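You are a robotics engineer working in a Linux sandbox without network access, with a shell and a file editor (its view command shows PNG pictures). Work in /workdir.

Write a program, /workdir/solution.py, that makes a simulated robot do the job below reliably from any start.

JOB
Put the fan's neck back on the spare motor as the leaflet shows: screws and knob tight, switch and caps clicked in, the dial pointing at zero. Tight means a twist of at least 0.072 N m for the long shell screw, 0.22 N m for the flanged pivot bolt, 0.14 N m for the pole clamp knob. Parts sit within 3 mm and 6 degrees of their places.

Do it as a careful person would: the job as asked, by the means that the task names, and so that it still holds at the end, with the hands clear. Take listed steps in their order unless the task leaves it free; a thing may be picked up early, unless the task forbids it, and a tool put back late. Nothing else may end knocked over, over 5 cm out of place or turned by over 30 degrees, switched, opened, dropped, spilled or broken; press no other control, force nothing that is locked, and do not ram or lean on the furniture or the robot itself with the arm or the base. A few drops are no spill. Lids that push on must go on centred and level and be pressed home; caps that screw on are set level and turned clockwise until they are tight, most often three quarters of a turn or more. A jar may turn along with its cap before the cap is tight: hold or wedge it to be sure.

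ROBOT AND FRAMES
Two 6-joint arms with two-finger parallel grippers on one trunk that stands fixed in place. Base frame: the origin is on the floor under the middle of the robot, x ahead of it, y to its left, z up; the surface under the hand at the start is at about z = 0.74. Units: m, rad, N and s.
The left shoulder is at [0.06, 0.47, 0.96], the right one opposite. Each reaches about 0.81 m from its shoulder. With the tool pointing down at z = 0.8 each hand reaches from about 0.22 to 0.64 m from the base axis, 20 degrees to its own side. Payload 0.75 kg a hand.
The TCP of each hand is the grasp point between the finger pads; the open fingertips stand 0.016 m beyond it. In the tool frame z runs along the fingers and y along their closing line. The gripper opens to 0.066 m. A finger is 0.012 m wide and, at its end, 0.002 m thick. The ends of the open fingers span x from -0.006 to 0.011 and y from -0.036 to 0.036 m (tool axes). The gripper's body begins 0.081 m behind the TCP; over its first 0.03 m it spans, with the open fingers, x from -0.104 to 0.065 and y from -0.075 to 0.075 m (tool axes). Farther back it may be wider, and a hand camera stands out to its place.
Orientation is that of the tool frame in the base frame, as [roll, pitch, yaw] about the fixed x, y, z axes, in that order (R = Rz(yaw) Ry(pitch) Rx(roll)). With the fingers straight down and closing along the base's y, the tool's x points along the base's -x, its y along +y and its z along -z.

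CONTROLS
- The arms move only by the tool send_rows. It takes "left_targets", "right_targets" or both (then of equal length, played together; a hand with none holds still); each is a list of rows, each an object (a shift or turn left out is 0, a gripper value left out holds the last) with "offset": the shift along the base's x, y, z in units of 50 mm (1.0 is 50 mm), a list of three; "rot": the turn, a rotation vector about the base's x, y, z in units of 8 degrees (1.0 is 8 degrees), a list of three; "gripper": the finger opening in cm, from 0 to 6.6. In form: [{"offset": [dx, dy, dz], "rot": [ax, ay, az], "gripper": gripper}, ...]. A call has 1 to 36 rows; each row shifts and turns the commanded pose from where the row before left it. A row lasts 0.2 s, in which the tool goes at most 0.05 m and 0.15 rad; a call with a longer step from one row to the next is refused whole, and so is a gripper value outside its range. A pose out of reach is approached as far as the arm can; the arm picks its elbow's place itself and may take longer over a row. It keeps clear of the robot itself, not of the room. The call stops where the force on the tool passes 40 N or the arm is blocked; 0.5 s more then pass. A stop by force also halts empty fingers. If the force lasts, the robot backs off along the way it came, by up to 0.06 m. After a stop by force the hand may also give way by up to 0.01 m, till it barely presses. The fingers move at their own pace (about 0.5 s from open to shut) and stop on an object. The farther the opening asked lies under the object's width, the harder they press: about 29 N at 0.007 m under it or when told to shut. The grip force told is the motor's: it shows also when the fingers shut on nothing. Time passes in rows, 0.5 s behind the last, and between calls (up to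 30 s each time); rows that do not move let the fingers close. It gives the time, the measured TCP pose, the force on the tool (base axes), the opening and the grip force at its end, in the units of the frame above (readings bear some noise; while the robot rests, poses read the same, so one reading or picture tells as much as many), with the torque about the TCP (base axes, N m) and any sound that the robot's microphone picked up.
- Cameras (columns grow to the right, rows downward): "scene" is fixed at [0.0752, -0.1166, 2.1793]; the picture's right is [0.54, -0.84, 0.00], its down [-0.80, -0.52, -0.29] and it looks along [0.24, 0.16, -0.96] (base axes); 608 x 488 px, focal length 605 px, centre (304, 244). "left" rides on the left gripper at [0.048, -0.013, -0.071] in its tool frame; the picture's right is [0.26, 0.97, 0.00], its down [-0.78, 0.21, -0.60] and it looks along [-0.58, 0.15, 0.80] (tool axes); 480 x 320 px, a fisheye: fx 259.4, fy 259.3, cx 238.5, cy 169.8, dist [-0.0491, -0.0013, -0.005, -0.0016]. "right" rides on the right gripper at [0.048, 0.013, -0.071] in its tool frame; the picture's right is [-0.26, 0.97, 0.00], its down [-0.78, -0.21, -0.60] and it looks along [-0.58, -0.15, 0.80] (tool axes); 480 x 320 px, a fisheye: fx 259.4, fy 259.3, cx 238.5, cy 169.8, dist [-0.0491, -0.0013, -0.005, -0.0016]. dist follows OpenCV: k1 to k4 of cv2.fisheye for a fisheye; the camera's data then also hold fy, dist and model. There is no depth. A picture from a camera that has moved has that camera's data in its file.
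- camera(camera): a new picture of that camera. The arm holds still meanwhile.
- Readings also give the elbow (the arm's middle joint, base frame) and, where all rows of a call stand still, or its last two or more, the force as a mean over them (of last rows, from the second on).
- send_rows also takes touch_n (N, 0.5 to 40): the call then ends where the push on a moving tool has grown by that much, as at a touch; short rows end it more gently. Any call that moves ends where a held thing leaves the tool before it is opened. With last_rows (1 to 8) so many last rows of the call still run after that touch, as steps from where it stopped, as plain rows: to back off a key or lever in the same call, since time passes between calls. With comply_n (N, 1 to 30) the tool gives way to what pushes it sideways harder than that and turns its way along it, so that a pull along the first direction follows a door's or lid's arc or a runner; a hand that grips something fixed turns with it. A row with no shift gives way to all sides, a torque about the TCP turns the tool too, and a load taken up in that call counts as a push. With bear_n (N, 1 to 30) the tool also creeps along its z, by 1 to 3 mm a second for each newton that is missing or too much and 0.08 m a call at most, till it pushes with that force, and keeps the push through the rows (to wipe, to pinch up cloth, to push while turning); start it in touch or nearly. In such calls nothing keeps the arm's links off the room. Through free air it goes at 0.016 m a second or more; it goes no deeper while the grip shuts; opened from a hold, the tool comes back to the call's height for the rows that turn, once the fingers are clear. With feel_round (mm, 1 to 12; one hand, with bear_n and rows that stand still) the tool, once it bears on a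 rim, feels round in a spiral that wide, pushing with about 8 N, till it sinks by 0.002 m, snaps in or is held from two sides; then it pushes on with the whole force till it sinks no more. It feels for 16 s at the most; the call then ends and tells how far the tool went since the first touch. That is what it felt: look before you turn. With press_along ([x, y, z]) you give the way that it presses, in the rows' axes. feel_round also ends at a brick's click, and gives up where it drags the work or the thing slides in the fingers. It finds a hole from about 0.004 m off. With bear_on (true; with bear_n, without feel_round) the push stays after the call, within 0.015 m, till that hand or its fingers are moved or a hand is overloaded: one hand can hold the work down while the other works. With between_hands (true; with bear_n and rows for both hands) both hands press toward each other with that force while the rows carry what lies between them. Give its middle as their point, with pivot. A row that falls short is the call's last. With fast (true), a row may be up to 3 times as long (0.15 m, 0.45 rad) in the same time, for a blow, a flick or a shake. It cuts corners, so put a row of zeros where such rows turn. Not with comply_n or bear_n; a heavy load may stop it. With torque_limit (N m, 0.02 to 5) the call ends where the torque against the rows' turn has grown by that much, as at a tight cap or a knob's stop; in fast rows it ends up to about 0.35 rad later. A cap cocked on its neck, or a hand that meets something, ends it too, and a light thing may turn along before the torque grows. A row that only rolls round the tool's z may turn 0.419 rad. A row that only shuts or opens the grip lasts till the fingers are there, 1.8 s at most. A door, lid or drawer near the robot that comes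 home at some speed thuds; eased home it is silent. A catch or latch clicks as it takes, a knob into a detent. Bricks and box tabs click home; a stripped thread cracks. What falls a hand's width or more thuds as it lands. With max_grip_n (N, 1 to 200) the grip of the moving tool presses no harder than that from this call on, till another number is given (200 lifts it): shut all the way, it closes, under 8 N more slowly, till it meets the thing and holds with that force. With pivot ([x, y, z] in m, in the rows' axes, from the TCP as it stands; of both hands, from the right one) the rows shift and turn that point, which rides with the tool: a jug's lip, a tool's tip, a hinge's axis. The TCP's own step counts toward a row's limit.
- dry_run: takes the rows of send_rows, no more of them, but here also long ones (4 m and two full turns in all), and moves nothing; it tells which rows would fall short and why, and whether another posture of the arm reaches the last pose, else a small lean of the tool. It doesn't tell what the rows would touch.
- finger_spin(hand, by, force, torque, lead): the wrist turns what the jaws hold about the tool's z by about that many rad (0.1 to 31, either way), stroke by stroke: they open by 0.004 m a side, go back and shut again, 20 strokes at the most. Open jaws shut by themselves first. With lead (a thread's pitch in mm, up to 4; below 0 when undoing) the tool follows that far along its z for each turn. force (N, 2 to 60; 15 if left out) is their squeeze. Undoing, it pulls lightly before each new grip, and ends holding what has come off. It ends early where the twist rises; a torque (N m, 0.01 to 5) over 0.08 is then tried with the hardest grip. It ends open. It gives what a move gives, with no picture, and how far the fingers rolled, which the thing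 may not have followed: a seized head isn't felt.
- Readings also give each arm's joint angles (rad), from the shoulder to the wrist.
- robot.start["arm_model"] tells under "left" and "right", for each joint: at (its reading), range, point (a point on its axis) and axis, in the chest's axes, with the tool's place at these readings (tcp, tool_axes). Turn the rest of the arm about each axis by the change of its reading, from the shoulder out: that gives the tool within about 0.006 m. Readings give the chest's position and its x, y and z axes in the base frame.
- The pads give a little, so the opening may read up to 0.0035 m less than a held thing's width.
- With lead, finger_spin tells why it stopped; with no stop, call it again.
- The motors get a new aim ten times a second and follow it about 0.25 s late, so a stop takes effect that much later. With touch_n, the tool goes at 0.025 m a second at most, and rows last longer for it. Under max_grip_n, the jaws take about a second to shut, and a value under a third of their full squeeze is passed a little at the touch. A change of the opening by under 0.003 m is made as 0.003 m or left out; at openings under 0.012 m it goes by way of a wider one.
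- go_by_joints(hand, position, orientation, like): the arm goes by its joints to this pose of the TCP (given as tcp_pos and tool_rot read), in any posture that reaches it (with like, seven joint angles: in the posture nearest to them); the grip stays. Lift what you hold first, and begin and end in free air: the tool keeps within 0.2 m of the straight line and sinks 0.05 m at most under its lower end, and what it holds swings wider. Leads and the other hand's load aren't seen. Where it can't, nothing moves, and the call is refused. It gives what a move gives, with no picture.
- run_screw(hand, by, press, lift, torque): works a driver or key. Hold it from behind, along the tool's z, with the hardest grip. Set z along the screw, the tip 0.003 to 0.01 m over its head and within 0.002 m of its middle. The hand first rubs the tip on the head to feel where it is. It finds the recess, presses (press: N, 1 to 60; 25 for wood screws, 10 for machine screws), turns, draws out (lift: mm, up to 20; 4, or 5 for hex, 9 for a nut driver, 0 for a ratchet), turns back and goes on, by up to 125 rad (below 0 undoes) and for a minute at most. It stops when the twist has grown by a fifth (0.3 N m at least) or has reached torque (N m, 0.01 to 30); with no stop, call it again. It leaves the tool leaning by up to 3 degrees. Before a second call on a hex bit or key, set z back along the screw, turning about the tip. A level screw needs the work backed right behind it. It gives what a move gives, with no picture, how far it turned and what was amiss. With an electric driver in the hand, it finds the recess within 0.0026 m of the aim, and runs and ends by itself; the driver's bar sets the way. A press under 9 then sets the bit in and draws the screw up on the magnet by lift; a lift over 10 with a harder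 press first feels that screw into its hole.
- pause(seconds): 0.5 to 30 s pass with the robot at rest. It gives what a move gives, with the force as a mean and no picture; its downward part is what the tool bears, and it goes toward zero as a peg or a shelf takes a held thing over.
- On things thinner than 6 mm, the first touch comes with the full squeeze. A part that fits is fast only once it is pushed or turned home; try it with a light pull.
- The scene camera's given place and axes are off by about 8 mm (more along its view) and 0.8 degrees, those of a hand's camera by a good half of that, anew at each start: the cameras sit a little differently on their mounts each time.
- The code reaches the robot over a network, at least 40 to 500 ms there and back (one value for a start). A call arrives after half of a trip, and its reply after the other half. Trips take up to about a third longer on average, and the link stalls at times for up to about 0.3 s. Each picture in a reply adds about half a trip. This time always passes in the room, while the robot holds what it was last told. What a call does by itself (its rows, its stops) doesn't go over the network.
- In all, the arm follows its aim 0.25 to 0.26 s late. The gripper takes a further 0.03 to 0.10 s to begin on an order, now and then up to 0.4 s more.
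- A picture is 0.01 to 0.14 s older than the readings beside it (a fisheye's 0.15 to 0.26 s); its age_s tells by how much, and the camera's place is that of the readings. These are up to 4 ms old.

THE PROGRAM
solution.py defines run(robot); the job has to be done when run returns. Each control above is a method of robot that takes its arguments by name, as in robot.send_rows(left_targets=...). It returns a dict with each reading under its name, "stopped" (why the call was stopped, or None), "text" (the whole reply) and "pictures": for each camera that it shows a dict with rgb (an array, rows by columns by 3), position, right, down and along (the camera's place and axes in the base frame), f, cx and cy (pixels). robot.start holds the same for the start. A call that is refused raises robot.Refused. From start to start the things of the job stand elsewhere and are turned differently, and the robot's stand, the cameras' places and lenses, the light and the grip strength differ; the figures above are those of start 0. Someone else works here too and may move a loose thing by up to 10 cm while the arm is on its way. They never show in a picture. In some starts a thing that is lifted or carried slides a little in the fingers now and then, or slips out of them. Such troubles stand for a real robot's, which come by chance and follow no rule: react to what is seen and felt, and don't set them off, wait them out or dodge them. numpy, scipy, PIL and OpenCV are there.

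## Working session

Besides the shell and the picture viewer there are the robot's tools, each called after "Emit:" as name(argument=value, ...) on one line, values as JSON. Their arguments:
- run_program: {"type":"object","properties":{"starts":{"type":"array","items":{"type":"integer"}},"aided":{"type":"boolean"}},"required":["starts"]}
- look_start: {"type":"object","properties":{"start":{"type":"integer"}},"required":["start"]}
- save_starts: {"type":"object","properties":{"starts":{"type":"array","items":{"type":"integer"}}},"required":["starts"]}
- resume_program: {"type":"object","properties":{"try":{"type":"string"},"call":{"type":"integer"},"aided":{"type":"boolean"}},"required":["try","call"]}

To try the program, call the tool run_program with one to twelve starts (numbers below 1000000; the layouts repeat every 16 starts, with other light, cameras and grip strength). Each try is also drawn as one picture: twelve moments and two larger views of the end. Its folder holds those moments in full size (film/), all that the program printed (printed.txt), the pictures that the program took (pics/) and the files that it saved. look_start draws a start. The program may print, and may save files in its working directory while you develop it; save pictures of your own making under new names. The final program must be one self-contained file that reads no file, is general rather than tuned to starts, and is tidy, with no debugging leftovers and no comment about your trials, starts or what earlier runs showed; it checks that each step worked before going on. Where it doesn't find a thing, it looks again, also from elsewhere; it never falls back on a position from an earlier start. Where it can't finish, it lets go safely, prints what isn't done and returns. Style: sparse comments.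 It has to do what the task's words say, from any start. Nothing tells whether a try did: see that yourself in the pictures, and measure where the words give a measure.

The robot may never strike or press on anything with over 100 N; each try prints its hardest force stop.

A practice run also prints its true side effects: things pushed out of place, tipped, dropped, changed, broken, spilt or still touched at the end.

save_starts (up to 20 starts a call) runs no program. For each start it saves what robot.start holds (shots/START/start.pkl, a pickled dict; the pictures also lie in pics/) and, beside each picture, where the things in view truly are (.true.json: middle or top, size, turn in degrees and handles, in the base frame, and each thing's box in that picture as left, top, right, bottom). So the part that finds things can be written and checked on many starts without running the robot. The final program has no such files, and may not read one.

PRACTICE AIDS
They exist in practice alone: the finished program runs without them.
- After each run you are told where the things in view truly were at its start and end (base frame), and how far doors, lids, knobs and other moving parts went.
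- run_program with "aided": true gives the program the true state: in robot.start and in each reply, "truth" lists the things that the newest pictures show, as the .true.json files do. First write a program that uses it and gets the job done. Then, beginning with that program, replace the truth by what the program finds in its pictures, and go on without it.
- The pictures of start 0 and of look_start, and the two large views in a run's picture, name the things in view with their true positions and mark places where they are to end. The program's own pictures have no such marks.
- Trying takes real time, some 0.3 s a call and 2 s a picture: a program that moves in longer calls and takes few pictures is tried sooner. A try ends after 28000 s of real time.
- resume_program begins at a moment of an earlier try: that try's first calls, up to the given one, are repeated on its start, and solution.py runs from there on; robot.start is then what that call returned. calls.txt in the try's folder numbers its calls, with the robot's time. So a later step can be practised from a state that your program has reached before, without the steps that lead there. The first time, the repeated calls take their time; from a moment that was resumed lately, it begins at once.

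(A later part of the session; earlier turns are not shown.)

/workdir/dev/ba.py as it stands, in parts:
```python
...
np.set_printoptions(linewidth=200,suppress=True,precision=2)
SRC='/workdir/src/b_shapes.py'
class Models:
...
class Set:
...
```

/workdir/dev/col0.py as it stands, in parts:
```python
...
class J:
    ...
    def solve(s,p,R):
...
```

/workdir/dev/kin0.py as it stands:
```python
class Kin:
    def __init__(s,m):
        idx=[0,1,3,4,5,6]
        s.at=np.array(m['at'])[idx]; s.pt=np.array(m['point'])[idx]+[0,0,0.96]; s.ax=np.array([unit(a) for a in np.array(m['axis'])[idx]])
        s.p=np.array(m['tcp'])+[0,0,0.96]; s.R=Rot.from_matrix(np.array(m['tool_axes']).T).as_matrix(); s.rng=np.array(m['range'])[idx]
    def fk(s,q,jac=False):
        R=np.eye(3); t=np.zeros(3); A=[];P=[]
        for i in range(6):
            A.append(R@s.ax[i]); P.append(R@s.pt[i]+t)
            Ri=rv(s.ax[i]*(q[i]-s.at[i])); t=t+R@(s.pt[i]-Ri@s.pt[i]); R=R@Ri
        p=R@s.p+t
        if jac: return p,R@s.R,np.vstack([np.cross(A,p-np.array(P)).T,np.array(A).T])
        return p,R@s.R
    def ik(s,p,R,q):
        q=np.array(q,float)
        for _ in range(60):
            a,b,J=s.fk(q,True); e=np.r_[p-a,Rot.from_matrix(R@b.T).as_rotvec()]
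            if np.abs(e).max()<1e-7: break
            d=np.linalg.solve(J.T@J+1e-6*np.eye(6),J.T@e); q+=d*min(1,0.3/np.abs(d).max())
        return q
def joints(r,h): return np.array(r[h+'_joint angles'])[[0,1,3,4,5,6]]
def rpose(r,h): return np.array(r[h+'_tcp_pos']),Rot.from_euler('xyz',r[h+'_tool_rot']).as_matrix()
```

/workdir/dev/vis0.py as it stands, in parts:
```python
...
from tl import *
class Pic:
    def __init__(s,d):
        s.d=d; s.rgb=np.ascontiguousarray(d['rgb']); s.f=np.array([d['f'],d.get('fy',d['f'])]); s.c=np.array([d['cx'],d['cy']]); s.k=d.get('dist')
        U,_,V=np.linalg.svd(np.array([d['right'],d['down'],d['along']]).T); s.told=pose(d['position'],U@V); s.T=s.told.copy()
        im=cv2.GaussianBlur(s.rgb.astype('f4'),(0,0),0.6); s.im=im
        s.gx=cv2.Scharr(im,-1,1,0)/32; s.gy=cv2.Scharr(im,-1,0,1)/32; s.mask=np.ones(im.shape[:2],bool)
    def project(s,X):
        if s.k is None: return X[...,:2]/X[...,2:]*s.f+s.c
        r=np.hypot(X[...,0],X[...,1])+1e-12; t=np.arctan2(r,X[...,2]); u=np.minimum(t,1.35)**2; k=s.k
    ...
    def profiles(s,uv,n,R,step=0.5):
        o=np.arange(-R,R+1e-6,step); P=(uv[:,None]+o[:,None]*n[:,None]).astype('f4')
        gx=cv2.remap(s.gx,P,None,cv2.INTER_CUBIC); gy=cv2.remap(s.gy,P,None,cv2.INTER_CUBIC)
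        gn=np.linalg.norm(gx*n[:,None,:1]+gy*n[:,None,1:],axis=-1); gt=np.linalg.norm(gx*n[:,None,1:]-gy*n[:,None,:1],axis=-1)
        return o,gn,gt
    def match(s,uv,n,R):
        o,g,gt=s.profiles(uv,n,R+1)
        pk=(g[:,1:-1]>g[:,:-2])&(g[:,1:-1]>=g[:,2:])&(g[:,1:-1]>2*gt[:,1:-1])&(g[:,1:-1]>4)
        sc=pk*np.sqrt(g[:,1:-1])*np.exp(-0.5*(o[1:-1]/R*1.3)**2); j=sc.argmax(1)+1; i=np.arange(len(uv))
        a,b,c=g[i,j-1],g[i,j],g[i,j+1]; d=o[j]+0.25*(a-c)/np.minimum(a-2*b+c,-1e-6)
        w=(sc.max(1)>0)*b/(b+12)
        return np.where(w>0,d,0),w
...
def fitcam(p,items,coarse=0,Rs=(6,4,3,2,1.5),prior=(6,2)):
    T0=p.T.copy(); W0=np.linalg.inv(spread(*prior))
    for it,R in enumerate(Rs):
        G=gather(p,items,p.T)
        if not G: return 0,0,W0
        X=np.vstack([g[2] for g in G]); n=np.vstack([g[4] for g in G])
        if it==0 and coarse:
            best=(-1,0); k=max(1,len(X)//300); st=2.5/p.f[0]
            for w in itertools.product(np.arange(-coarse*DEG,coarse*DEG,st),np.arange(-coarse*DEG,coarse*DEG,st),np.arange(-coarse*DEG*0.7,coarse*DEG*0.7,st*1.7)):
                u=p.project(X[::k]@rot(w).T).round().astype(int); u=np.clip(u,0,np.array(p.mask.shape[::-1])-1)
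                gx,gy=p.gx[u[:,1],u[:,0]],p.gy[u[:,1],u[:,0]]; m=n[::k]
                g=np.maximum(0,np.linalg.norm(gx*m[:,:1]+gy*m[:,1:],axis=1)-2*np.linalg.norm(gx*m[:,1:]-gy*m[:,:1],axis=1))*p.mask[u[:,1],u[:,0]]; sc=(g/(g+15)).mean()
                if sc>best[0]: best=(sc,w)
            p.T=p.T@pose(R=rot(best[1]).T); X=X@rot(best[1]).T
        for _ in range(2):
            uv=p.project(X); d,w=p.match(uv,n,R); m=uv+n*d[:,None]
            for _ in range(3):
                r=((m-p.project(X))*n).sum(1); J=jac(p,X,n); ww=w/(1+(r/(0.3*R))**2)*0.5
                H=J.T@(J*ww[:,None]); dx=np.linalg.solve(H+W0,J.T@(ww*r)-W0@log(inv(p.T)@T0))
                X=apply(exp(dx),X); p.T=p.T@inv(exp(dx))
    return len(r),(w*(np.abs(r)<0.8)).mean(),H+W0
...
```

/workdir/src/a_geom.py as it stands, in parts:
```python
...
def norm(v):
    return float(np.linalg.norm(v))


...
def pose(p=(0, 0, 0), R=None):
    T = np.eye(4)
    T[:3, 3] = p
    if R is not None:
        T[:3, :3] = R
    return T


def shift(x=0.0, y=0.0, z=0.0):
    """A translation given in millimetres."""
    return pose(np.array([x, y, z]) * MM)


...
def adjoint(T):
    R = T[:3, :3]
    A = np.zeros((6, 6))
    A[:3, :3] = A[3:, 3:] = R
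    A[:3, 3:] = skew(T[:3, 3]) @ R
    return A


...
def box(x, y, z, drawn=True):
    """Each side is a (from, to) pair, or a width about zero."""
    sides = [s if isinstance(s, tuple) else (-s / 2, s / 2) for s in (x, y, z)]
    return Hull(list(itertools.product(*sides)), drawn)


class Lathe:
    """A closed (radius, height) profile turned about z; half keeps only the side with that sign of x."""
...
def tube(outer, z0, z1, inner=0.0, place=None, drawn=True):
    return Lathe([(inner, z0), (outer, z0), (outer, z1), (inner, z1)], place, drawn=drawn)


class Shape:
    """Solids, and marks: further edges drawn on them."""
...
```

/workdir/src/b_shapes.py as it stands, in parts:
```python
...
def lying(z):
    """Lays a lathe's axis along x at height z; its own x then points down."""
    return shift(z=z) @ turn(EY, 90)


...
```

View /workdir/v/a.png

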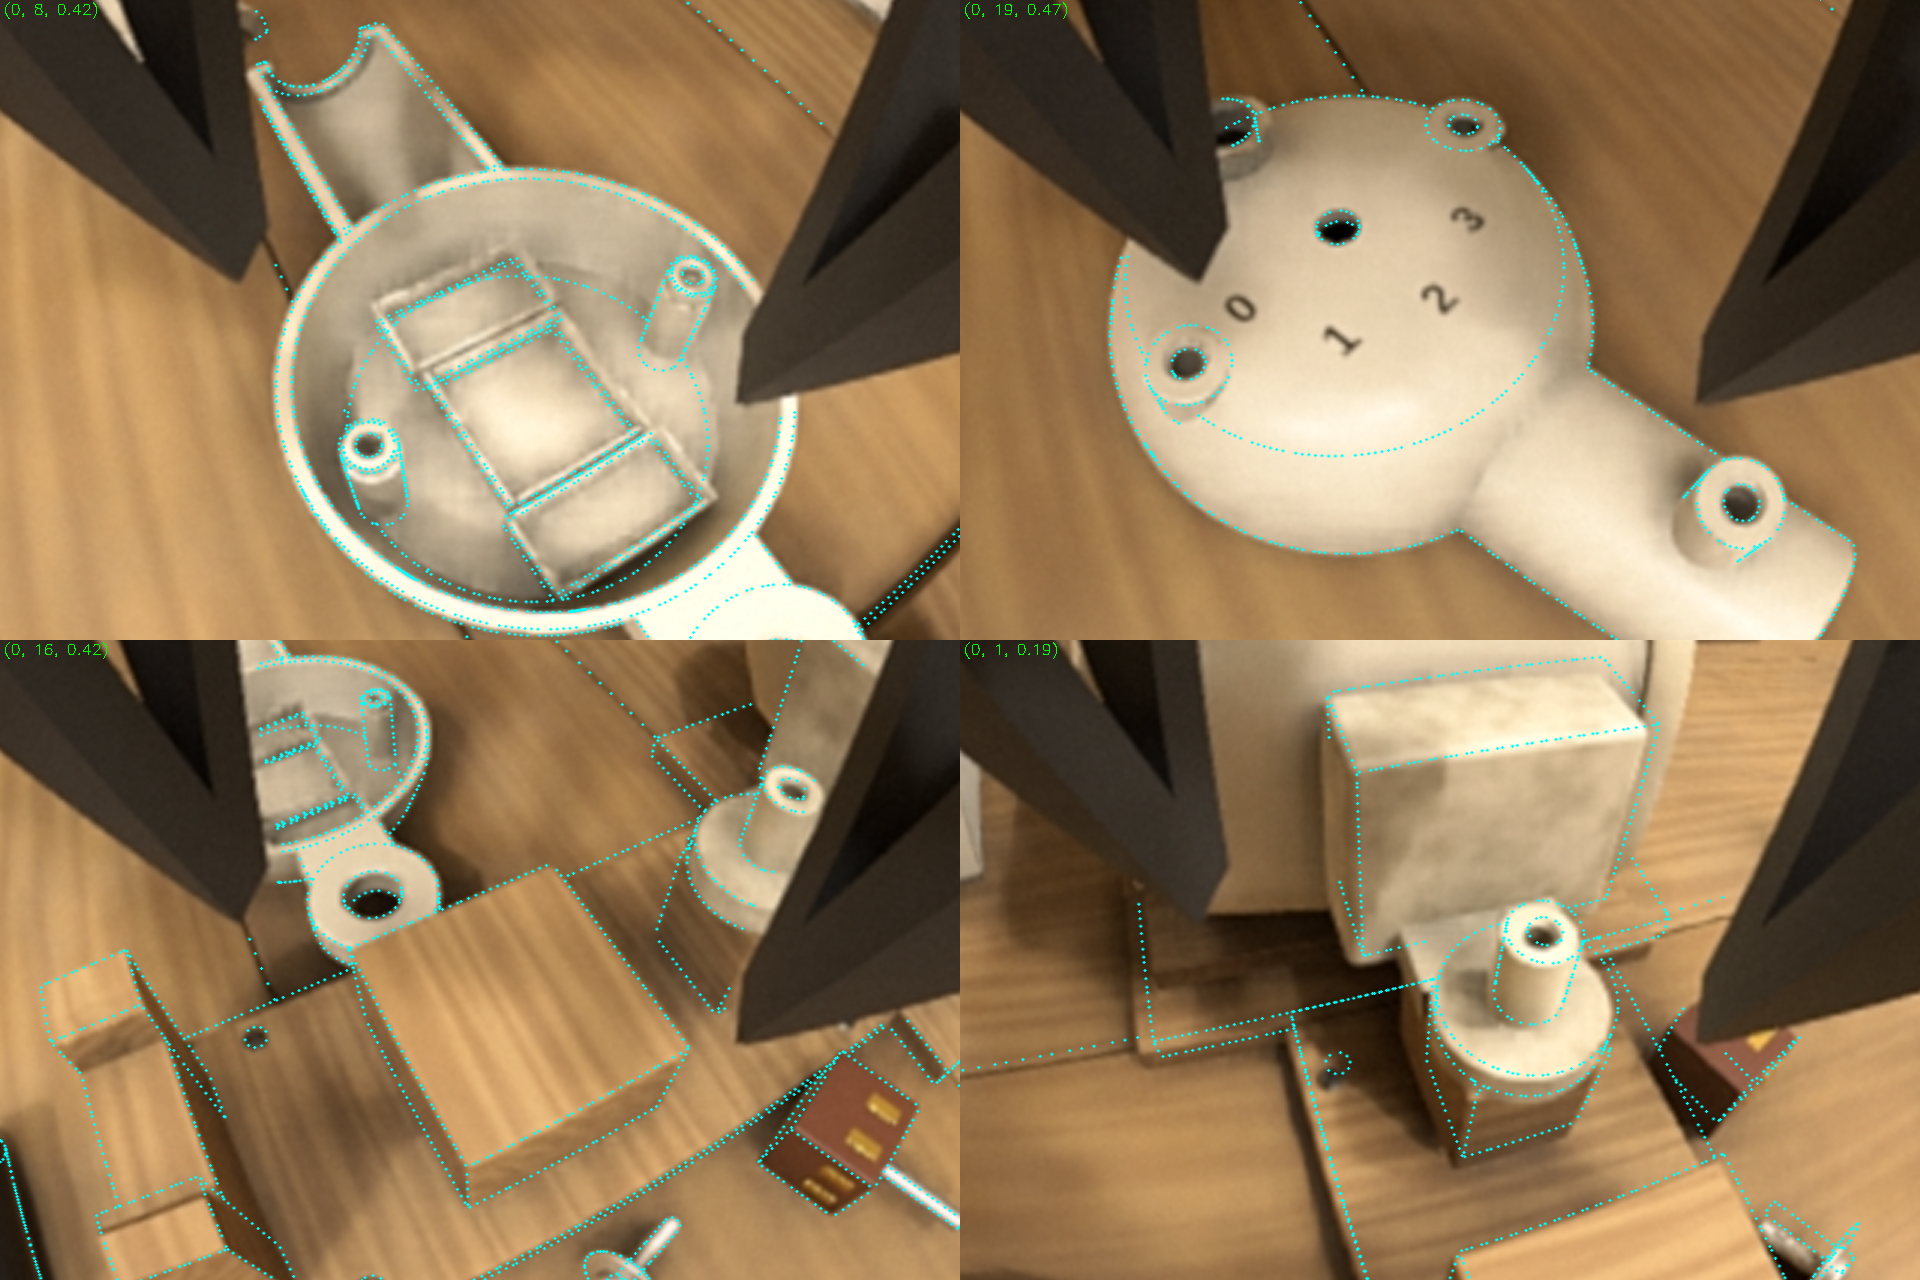

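```bash
cd /workdir/dev; cat > am.py <<'EOF'
from ba import *
from scipy.spatial.transform import Rotation as Rot
rv=rot
exec(open('kin0.py').read())
def grav(K,q,cx=-0.015):
    R=np.eye(3); t=np.zeros(3); A=[];P=[]
    for i in range(6):
        A.append(R@K.ax[i]); P.append(R@K.pt[i]+t); Ri=rv(K.ax[i]*(q[i]-K.at[i])); t=t+R@(K.pt[i]-Ri@K.pt[i]); R=R@Ri
    p=R@K.p+t; Rt=R@K.R
    ms=[(1,0.8,0.3*P[1]+0.7*P[2]),(2,0.75,0.45*P[2]+0.55*P[4]),(5,0.9,p+Rt@[cx,0,-0.115])]
    return np.array([sum(A[j]@np.cross(c-P[j],[0,0,-9.81*m]) for k,m,c in ms if k>=j) for j in range(6)])
def samples(s,h,off,minq=0.36):
    K=Kin(s.start['arm_model'][h]); out=[]
    for i,p in enumerate(s.P):
        if p.d['hand']!=h: continue
        r=p.d['read']; q=K.ik(*rpose(r,h),joints(r,h)); tp,tR,J=K.fk(q,True)
        T=p.T.copy(); T[:3,3]+=off
        e=log(inv(p.told)@T); A=adjoint(inv(p.told)@pose(tp))
        out.append(dict(i=i,p=p,q=q,e=e,J=A@J,g=grav(K,q),ok=p.q>minq,A=A,tool=pose(tp,tR)))
    return out
if __name__=='__main__':
    M=Models()
    for k in (0,7):
        s=Set(5,k,M)
        for h in ('left',):
            S=samples(s,h,[-0.0042,-0.0035,0])
            print(k,h)
            for d in S:
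                if d['ok']: print(d['i'],d['q'],'g',d['g'][1:],'cam e',np.round(d['e']*1000,0),'dq',np.round(np.linalg.solve(d['J'],d['e'])*1000))
            break
        break
    for k in (0,11,7):
        s=Set(5,k,M)
        for h in ('left','right'):
            S=[d for d in samples(s,h,[-0.0042,-0.0035,0]) if d['ok']]
            for name,F in (('off',lambda d:[np.ones(6)]),('lin',lambda d:[np.ones(6),d['g']]),('sgn',lambda d:[np.ones(6),np.tanh(d['g']/0.03)]),('both',lambda d:[np.ones(6),d['g'],np.tanh(d['g']/0.03)])):
                A=np.vstack([np.hstack([np.eye(6)]+[d['J']*f for f in F(d)]) for d in S]); e=np.concatenate([d['e'] for d in S]); w=np.tile([1,1,1,.2,.2,.2],len(S))*2000
                x=np.linalg.solve(A.T@(A*w[:,None]**2)+np.eye(A.shape[1])/0.03**2,A.T@(e*w*w)); r=(e-A@x).reshape(-1,6)
                print(k,h,name,len(S),np.median(np.abs(r),0)*1480, np.round(x*1000).astype(int).reshape(-1,6).tolist() if name=='both' else '')
EOF
python3 am.py
```

```text
Traceback (most recent call last):
  File "/workdir/dev/am.py", line 22, in <module>
    M=Models()
  File "/workdir/dev/ba.py", line 11, in __init__
    s.names=re.findall(r'def (\w+)_shape',s.txt); s.build()
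                                                  ~~~~~~~^^
  File "/workdir/dev/ba.py", line 12, in build
    def build(s): s.S={n:s.g[n+'_shape']() for n in s.names}
                         ~~~~~~~~~~~~~~~^^
  File "<string>", line 105, in bolt_shape
  File "<string>", line 246, in tube
  File "<string>", line 178, in __init__
  File "<string>", line 165, in box
  File "<string>", line 142, in __init__
  File "scipy/spatial/_qhull.pyx", line 2492, in scipy.spatial._qhull.ConvexHull.__init__
  File "scipy/spatial/_qhull.pyx", line 356, in scipy.spatial._qhull._Qhull.__init__
scipy.spatial._qhull.QhullError: QH6154 Qhull precision error: Initial simplex is flat (facet 1 is coplanar with the interior point)

While executing:  | qhull i Qt
Options selected for Qhull 2020.2.r 2020/08/31:
  run-id 1028481811  incidence  Qtriangulate  _pre-merge  _zero-centrum
  _max-width 0.021  Error-roundoff 3.3e-17  _one-merge 2.3e-16
  _near-inside 1.2e-15  Visible-distance 6.7e-17  U-max-coplanar 6.7e-17
  Width-outside 1.3e-16  _wide-facet 4e-16  _maxoutside 2.7e-16

precision problems (corrected unless 'Q0' or an error)
      2 degenerate hyperplanes recomputed with gaussian elimination
      2 nearly singular or axis-parallel hyperplanes
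      2 zero divisors during back substitute
      3 zero divisors during gaussian elimination

The input to qhull appears to be less than 3 dimensional, or a
computation has overflowed.

Qhull could not construct a clearly convex simplex from points:
- p1(v4): -0.011 -0.011 0.024
- p2(v3): -0.011 0.011 0.024
- p4(v2): 0.011 -0.011 0.024
- p0(v1): -0.011 -0.011 0.024

The center point is coplanar with a facet, or a vertex is coplanar
with a neighboring facet.  The maximum round off error for
computing distances is 3.3e-17.  The center point, facets and distances
to the center point are as follows:

center point -0.00525 -0.00525   0.0241

facet p2 p4 p0 distance=    0
facet p1 p4 p0 distance= -0.0053
facet p1 p2 p0 distance= -0.0053
facet p1 p2 p4 distance=    0

These points either have a maximum or minimum x-coordinate, or
they maximize the determinant for k coordinates.  Trial points
are first selected from points that maximize a coordinate.

The min and max coordinates for each dimension are:
  0:   -0.0105    0.0105  difference= 0.021
  1:   -0.0105    0.0105  difference= 0.021
  2:    0.0241    0.0241  difference=    0

If the input should be full dimensional, you have several options that
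may determine an initial simplex:
  - use 'QJ'  to joggle the input and make it full dimensional
  - use 'QbB' to scale the points to the unit cube
  - use 'QR0' to randomly rotate the input for different maximum points
  - use 'Qs'  to search all points for the initial simplex
  - use 'En'  to specify a maximum roundoff error less than 3.3e-17.
  - trace execution with 'T3' to see the determinant for each point.

If the input is lower dimensional:
  - use 'QJ' to joggle the input and make it full dimensional
  - use 'Qbk:0Bk:0' to delete coordinate k from the input.  You should
    pick the coordinate with the least range.  The hull will have the
    correct topology.
  - determine the flat containing the points, rotate the points
    into a coordinate plane, and delete the other coordinates.
  - add one or more points to make the input full dimensional.
```

```bash
cd /workdir/dev; python3 - <<'EOF'
import re
f='/workdir/src/b_shapes.py'; t=open(f).read()
def rep(name,body):
    global t
    t=re.sub(r'def %s_shape\(\):\n.*?(\n\n\n|\n\Z)'%name,lambda m:'def %s_shape():\n%s'%(name,body)+m[1],t,flags=re.S)
rep('bolt','''    under, over = ~23.0, ~25.0
    return Shape([tube(~2.8, 0, under), tube(~10.5, under, over), tube(~5.2, over, ~29.5)])''')
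rep('switch','''    side, height = ~27.8, ~28.0
    return Shape([box(side, side, (0, height)), tube(3.0, height, 62.0)])''')
rep('sleeve','''    half = ~26.5
    return Shape([tube(~16.0, -half, half, 13.0)])''')
rep('screw','''    under = 40.5
    return Shape([tube(2.1, 0, under), tube(4.4, under, 44.0)])''')
rep('dial','''    deck = ~13.0
    return Shape([tube(~17.0, 0, deck), box(~32.0, ~7.0, (deck, ~22.5))])''')
rep('cap','''    r = ~17.5
    return Shape([Lathe([(0, 0), (r, 0), (r, ~11.7), (~15.5, ~14.0), (0, 14.0)])])'''.replace('~14.0','14.0'))
rep('upper','''    top, hole, end, pipe, post = ~31.0, ~3.7, ~-106.3, ~19.5, ~34.7
    dome = Lathe([(45, 0), (48, 0), (~47.7, 8), (~45.8, 15), (~43.0, 21), (~39.0, 26), (34, ~29.5), (27, top), (hole, top),
                  (hole, 28), (27, 28), (40, 19)])
    trough = Lathe([(13, end), (pipe, end), (pipe, -42), (16, -42), (16, end + 2), (13, end + 2)], lying(0), -1)
    boss, bore, boss_top = ~7.2, ~2.8, ~30.2
    solids = [tube(boss, 22, boss_top, bore, shift(y=y)) for y in (-post, post)]
    solids += [tube(~8.3, 22, ~36.5, ~5.7, shift(~32.0)), tube(~7.3, 17, ~31.3, ~3.0, shift(~-79.3))]
    return Shape([dome, trough] + solids)''')
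t=re.sub(r'lip, lip_end = ~([\d.]+), ~[-\d.]+',r'lip, lip_end = ~\1, end + 2',t)
t=re.sub(r'thick, thin, hole, shoulder, post_top = .*','thick, thin, hole, shoulder, post_top = ~4.9, ~4.1, ~2.2, rim, ~34.2',t)
open(f,'w').write(t)
t=open('vis0.py').read()
t=t.replace("""im=cv2.GaussianBlur(s.rgb.astype('f4'),(0,0),0.6); s.im=im
""","""s.im=cv2.GaussianBlur(s.rgb.astype('f4'),(0,0),0.6); im=s.lin=cv2.GaussianBlur((s.rgb.astype('f4')/255)**GAMMA,(0,0),0.6)
""").replace("class Pic:","GAMMA=2.2\nclass Pic:")
t=t.replace("""        return o,gn,gt
""","""        L=cv2.remap(s.lin,P,None,cv2.INTER_LINEAR).clip(0)+0.003
        return o,gn,gt,np.linalg.norm((gx*n[:,None,:1]+gy*n[:,None,1:])*(255/GAMMA)*L**(1/GAMMA-1),axis=-1)
""").replace("o,g,gt=s.prof","o,g,gt,gs=s.prof").replace("(g[:,1:-1]>4)","(gs[:,1:-1]>4)").replace("pk*np.sqrt(g[:,1:-1])","pk*np.sqrt(gs[:,1:-1])").replace("w=(sc.max(1)>0)*b/(b+12)","b=gs[i,j]; w=(sc.max(1)>0)*b/(b+12)")
t=t.replace("*p.mask[u[:,1],u[:,0]]; sc","*p.mask[u[:,1],u[:,0]]*300; sc")
open('vis0.py','w').write(t)
EOF
export OMP_NUM_THREADS=1 OPENBLAS_NUM_THREADS=1; python3 am.py 2>&1 | tail -60
```

```text
0 left
0 [0.9  0.53 1.47 0.15 1.51 0.34] g [ 7.76  3.36 -0.06 -0.15  0.  ] cam e [  5.  -5.   1.   6. -68.  36.] dq [ -6. -18.  38.  29. -33. -80.]
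2 [ 0.79  0.71  1.19 -0.03  1.08  0.27] g [9.11 3.9  0.05 0.25 0.  ] cam e [  5.  -5.  -1.  -0. -58.  31.] dq [ -6. -21.  48.  28. -42. -78.]
3 [ 0.51  0.65  1.32  0.01  1.6  -0.02] g [ 8.33  3.38 -0.01 -0.18  0.  ] cam e [  4.  -3.   2.   5. -63.  40.] dq [ -6.  -6.  23.  25. -18. -75.]
4 [0.78 0.72 1.17 0.11 1.64 0.24] g [ 8.75  3.5  -0.05 -0.16  0.  ] cam e [  6.  -5.   1.   3. -71.  36.] dq [ -8. -25.  52.  29. -41. -80.]
5 [ 0.74  0.38  1.73 -0.03  0.89  0.23] g [7.16 3.57 0.04 0.24 0.  ] cam e [  5.  -5.   0.  -2. -58.  31.] dq [ -8. -10.  30.  32. -36. -87.]
7 [ 1.05  0.25  2.12 -0.14  0.62  0.64] g [5.78 2.93 0.09 0.22 0.  ] cam e [  3.  -5.  -1.   0. -49.  33.] dq [  4.  -3.  21.  17. -32. -64.]
8 [ 0.59  0.4   1.84 -0.08  0.89  1.51] g [6.79 3.04 0.14 0.01 0.  ] cam e [  6.  -4.  -1.  25. -52.  35.] dq [  2.  -7.  26.  25. -44. -71.]
9 [ 0.93  0.44  1.61 -0.07  1.11  1.83] g [ 7.33  3.37  0.16 -0.05 -0.  ] cam e [  7.  -4.  -2.  28. -51.  39.] dq [  7. -12.  29.  17. -46. -62.]
10 [ 1.06  0.4   1.85 -0.08  0.92  1.98] g [ 6.66  2.96  0.13 -0.07  0.  ] cam e [  8.  -4.  -1.  28. -52.  38.] dq [ 11.  -9.  27.  11. -50. -56.]
11 [0.82 0.37 1.73 0.06 0.91 2.7 ] g [ 6.86  3.31  0.02 -0.02  0.  ] cam e [  6.  -2.  -1.  29. -35.  45.] dq [  7.  -3.  12.   4. -38. -53.]
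12 [0.98 0.27 1.89 0.03 0.85 2.87] g [ 6.15  3.18  0.01 -0.03  0.  ] cam e [  6.  -2.  -1.  25. -33.  46.] dq [  9.   1.   5.  -0. -31. -47.]
14 [0.81 0.76 1.07 0.05 1.18 2.7 ] g [ 9.12  3.71  0.01 -0.02  0.  ] cam e [  7.  -3.  -1.  24. -37.  48.] dq [  7.  -1.   7.   3. -30. -54.]
15 [ 0.91  0.85  0.92 -0.06  1.39  1.79] g [ 9.49  3.75  0.17 -0.04  0.  ] cam e [  7.  -4.  -1.  27. -52.  41.] dq [  6. -24.  54.  16. -58. -60.]
16 [ 0.81  0.65  1.23 -0.06  1.29  1.71] g [ 8.61  3.64  0.17 -0.04 -0.  ] cam e [  7.  -3.  -1.  32. -52.  38.] dq [  2. -19.  42.  22. -53. -64.]
17 [0.48 0.37 1.9  0.14 0.76 2.3 ] g [ 6.5   2.96  0.01 -0.01  0.  ] cam e [  6.  -4.  -0.  22. -42.  40.] dq [ 11.   3.   8.   5. -36. -51.]
18 [-0.14  0.2   2.29  0.26  0.65  1.58] g [ 4.89  2.36  0.01 -0.01 -0.  ] cam e [  4.  -2.  -0.  22. -49.  32.] dq [  4.  -2.  16.  31. -39. -78.]
19 [ 0.01  0.18  2.31 -0.06  0.62  0.94] g [4.87 2.45 0.08 0.1  0.  ] cam e [  5.  -2.  -0.  18. -59.  34.] dq [ -10.   -6.   20.   45.  -33. -108.]
20 [ 0.5   0.27  2.09  0.04  0.61 -0.05] g [ 5.98  2.98 -0.01  0.26  0.  ] cam e [  3.  -3.   1.   1. -47.  31.] dq [ -7.   2.   9.  36. -14. -90.]
21 [ 0.07  0.37  1.95 -0.16  1.2  -0.36] g [ 6.23  2.68  0.04 -0.16  0.  ] cam e [  6.  -5.   2. -11. -64.  35.] dq [-19.  -7.  19.  26. -22. -91.]
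22 [-0.18  0.06  2.42  0.25  0.57 -0.92] g [ 4.22  2.56 -0.11  0.14  0.  ] cam e [  7.  -3.   1.  -5. -43.  37.] dq [ -20.   11.   -0.   30.   -4. -103.]
23 [-0.11  0.22  2.23  0.08  0.74 -1.91] g [ 5.08  2.4  -0.11 -0.08  0.  ] cam e [  5.  -4.   0.  -4. -27.  49.] dq [-11.  10.  -3.   6. -13. -71.]
24 [-0.03  0.19  2.29 -0.05  0.62 -2.95] g [ 4.8   2.28 -0.   -0.1   0.  ] cam e [  4.  -3.  -1.  18. -24.  48.] dq [  1.   8.  -1.   0. -27. -52.]
25 [ 0.54  0.45  1.85 -0.08  0.82 -2.38] g [ 6.79  2.82 -0.03 -0.07  0.  ] cam e [  6.  -1.   2.  12. -33.  52.] dq [  7.   9.  -4. -12. -15. -46.]
26 [ 0.84  0.45  1.6  -0.08  1.09 -2.1 ] g [ 7.34  3.36 -0.05 -0.07  0.01] cam e [  5.  -3.   2.   0. -30.  53.] dq [ -2.   9.  -4.   2. -12. -63.]
27 [ 0.96  0.34  1.79 -0.08  1.03 -1.97] g [ 6.59  3.21 -0.06 -0.07  0.01] cam e [  6.  -2.   1.  -3. -33.  51.] dq [ -3.  11.  -9.   3.  -6. -65.]
28 [ 0.6   0.55  1.38  0.07  1.22 -1.17] g [ 8.17  3.66 -0.16  0.04  0.  ] cam e [  4.  -4.   1. -11. -38.  47.] dq [ -7.  -3.  15.  12. -16. -73.]
30 [ 0.75  0.4   1.71  0.07  1.04 -1.04] g [ 7.09  3.37 -0.13  0.06  0.01] cam e [  4.  -3.   1. -11. -41.  42.] dq [ -8.   2.   7.  15. -11. -75.]
31 [ 0.87  0.22  1.98  0.07  0.94 -0.92] g [ 5.9   3.21 -0.12  0.08  0.01] cam e [  4.  -3.   1.  -9. -44.  42.] dq [-10.   3.   7.  17.  -9. -80.]
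32 [ 0.44  0.41  1.85  0.08  0.91 -1.36] g [ 6.78  3.02 -0.14  0.01  0.  ] cam e [  4.  -3.   2.  -8. -32.  47.] dq [ -4.   6.   4.   8. -16. -67.]
34 [ 0.8   0.86  0.89 -0.07  1.39 -2.17] g [ 9.5   3.74 -0.06 -0.07  0.  ] cam e [  4.  -2.   1.   4. -28.  56.] dq [ -1.   0.   8.   0. -20. -62.]
0 left off 30 [1.09 0.91 0.65 3.31 2.84 1.18] 
0 left lin 30 [0.97 0.95 0.66 3.24 2.8  1.62] 
0 left sgn 30 [1.06 0.94 0.66 3.38 3.3  1.49] 
0 left both 30 [0.99 0.95 0.66 3.4  3.02 1.54] [[4, -3, 1, 9, -33, 27], [-1, -2, 0, 15, -18, -29], [0, 0, 3, 9, -1, 0], [0, -2, 0, 0, 0, 10]]
0 right off 26 [0.58 0.89 0.4  2.48 4.06 1.92] 
0 right lin 26 [0.6  0.73 0.63 2.36 3.15 1.26] 
0 right sgn 26 [0.65 0.91 0.41 2.5  3.36 1.55] 
0 right both 26 [0.57 0.74 0.61 2.44 3.02 1.39] [[3, 0, 2, -4, -6, 11], [4, 5, -9, 3, -8, 11], [0, -1, 5, 4, -9, 0], [0, 5, -9, 1, 0, 6]]
11 left off 20 [2.06 1.78 1.53 2.47 3.9  1.36] 
11 left lin 20 [1.96 1.94 0.96 2.3  2.89 1.78] 
11 left sgn 20 [2.08 1.73 1.48 2.73 3.46 2.08] 
11 left both 20 [2.   1.75 0.94 3.14 3.81 2.61] [[1, -3, -4, 1, -18, 23], [24, -12, 20, -46, -40, -2], [0, 2, -8, 59, 4, -1], [0, -12, 20, -7, -1, -20]]
11 right off 12 [1.78 0.24 1.09 0.9  1.93 1.09] 
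11 right lin 12 [1.75 0.44 0.99 1.88 1.   1.52] 
11 right sgn 12 [1.53 0.19 1.15 1.05 1.   1.43] 
11 right both 12 [1.68 0.45 1.03 2.04 1.22 2.07] [[0, -3, 0, 7, 10, -1], [-9, 16, -12, -8, 48, -6], [0, -1, -1, 14, -16, 0], [0, 16, -12, -4, 1, 6]]
7 left off 30 [1.7  0.64 0.77 3.14 4.82 2.21] 
7 left lin 30 [1.57 0.72 0.68 2.43 4.56 2.38] 
7 left sgn 30 [1.7  0.63 0.77 3.03 4.98 2.19] 
7 left both 30 [1.56 0.69 0.69 2.26 4.61 2.35] [[-3, 2, -4, -12, 25, -25], [27, -10, 11, -67, -4, 16], [0, 2, -7, -6, 14, 0], [0, -10, 11, 1, 0, 6]]
7 right off 14 [2.27 1.32 1.46 2.86 2.31 2.77] 
7 right lin 14 [1.94 1.31 1.3  4.31 2.93 1.9 ] 
7 right sgn 14 [2.19 1.21 1.51 2.4  2.39 3.23] 
7 right both 14 [1.77 1.25 1.19 4.17 1.92 3.66] [[6, -9, 1, -8, -1, -10], [7, -23, 13, 37, -66, -26], [0, 1, 5, -51, -7, 0], [0, -23, 13, 8, 5, 7]]
```

```bash
cd /workdir; ls -la . src dev runs; wc -l src/* dev/*.py solution.py
```

```text
.:
total 48
drwxr-xr-x  9 agent agent 4096 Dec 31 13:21 .
drwxr-xr-x 22 root  root  4096 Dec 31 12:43 ..
drwxr-xr-x  2 agent agent 4096 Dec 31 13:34 dev
drwxr-xr-x  2 agent agent 4096 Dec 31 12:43 pics
drwxr-xr-x  9 agent agent 4096 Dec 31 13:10 runs
drwxr-xr-x 18 agent agent 4096 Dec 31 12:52 shots
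-rw-r--r--  1 agent agent 7882 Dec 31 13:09 solution.py
drwxr-xr-x  2 agent agent 4096 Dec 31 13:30 src
drwxr-xr-x  3 agent agent 4096 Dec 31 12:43 start0
drwxr-xr-x  2 agent agent 4096 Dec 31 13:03 v

dev:
total 172
drwxr-xr-x 2 agent agent  4096 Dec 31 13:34 .
drwxr-xr-x 9 agent agent  4096 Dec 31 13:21 ..
-rw-r--r-- 1 agent agent   668 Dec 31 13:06 a2.py
-rw-r--r-- 1 agent agent   910 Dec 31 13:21 a3.py
-rw-r--r-- 1 agent agent   428 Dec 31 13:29 a4.py
-rw-r--r-- 1 agent agent   311 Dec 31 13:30 a5.py
-rw-r--r-- 1 agent agent   430 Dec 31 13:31 a6.py
-rw-r--r-- 1 agent agent  2130 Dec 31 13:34 am.py
-rw-r--r-- 1 agent agent  7647 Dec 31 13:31 ba.py
-rw-r--r-- 1 agent agent  1895 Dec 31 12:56 base0.py
-rw-r--r-- 1 agent agent  3509 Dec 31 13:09 col0.py
-rw-r--r-- 1 agent agent   744 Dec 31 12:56 e1.py
-rw-r--r-- 1 agent agent   908 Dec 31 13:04 e2.py
-rw-r--r-- 1 agent agent  1305 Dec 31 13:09 e3.py
-rw-r--r-- 1 agent agent  1173 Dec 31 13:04 kin0.py
-rw-r--r-- 1 agent agent  1308 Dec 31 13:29 sfm.py
-rw-r--r-- 1 agent agent 33631 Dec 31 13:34 state_5_0.pkl
-rw-r--r-- 1 agent agent 24055 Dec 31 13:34 state_5_11.pkl
-rw-r--r-- 1 agent agent 30103 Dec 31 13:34 state_5_7.pkl
-rw-r--r-- 1 agent agent  1741 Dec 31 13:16 tl.py
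-rw-r--r-- 1 agent agent  7610 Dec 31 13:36 vis0.py

runs:
total 36
drwxr-xr-x 9 agent agent 4096 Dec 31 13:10 .
drwxr-xr-x 9 agent agent 4096 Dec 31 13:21 ..
drwxr-xr-x 3 agent agent 4096 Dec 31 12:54 002_start1
drwxr-xr-x 4 agent agent 4096 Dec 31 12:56 003_start0
drwxr-xr-x 4 agent agent 4096 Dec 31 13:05 004_start0
drwxr-xr-x 4 agent agent 4096 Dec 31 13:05 004_start16
drwxr-xr-x 4 agent agent 4096 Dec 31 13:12 005_start0
drwxr-xr-x 4 agent agent 4096 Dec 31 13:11 005_start11
drwxr-xr-x 4 agent agent 4096 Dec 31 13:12 005_start7

src:
total 28
drwxr-xr-x 2 agent agent 4096 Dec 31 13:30 .
drwxr-xr-x 9 agent agent 4096 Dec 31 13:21 ..
-rw-r--r-- 1 agent agent 9091 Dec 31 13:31 a_geom.py
-rw-r--r-- 1 agent agent 5690 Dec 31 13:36 b_shapes.py
  266 src/a_geom.py
  141 src/b_shapes.py
   11 dev/a2.py
    7 dev/a3.py
    9 dev/a4.py
    7 dev/a5.py
    9 dev/a6.py
   39 dev/am.py
  124 dev/ba.py
   37 dev/base0.py
   70 dev/col0.py
   17 dev/e1.py
   18 dev/e2.py
   20 dev/e3.py
   22 dev/kin0.py
   26 dev/sfm.py
   31 dev/tl.py
  118 dev/vis0.py
  149 solution.py
 1121 total
```

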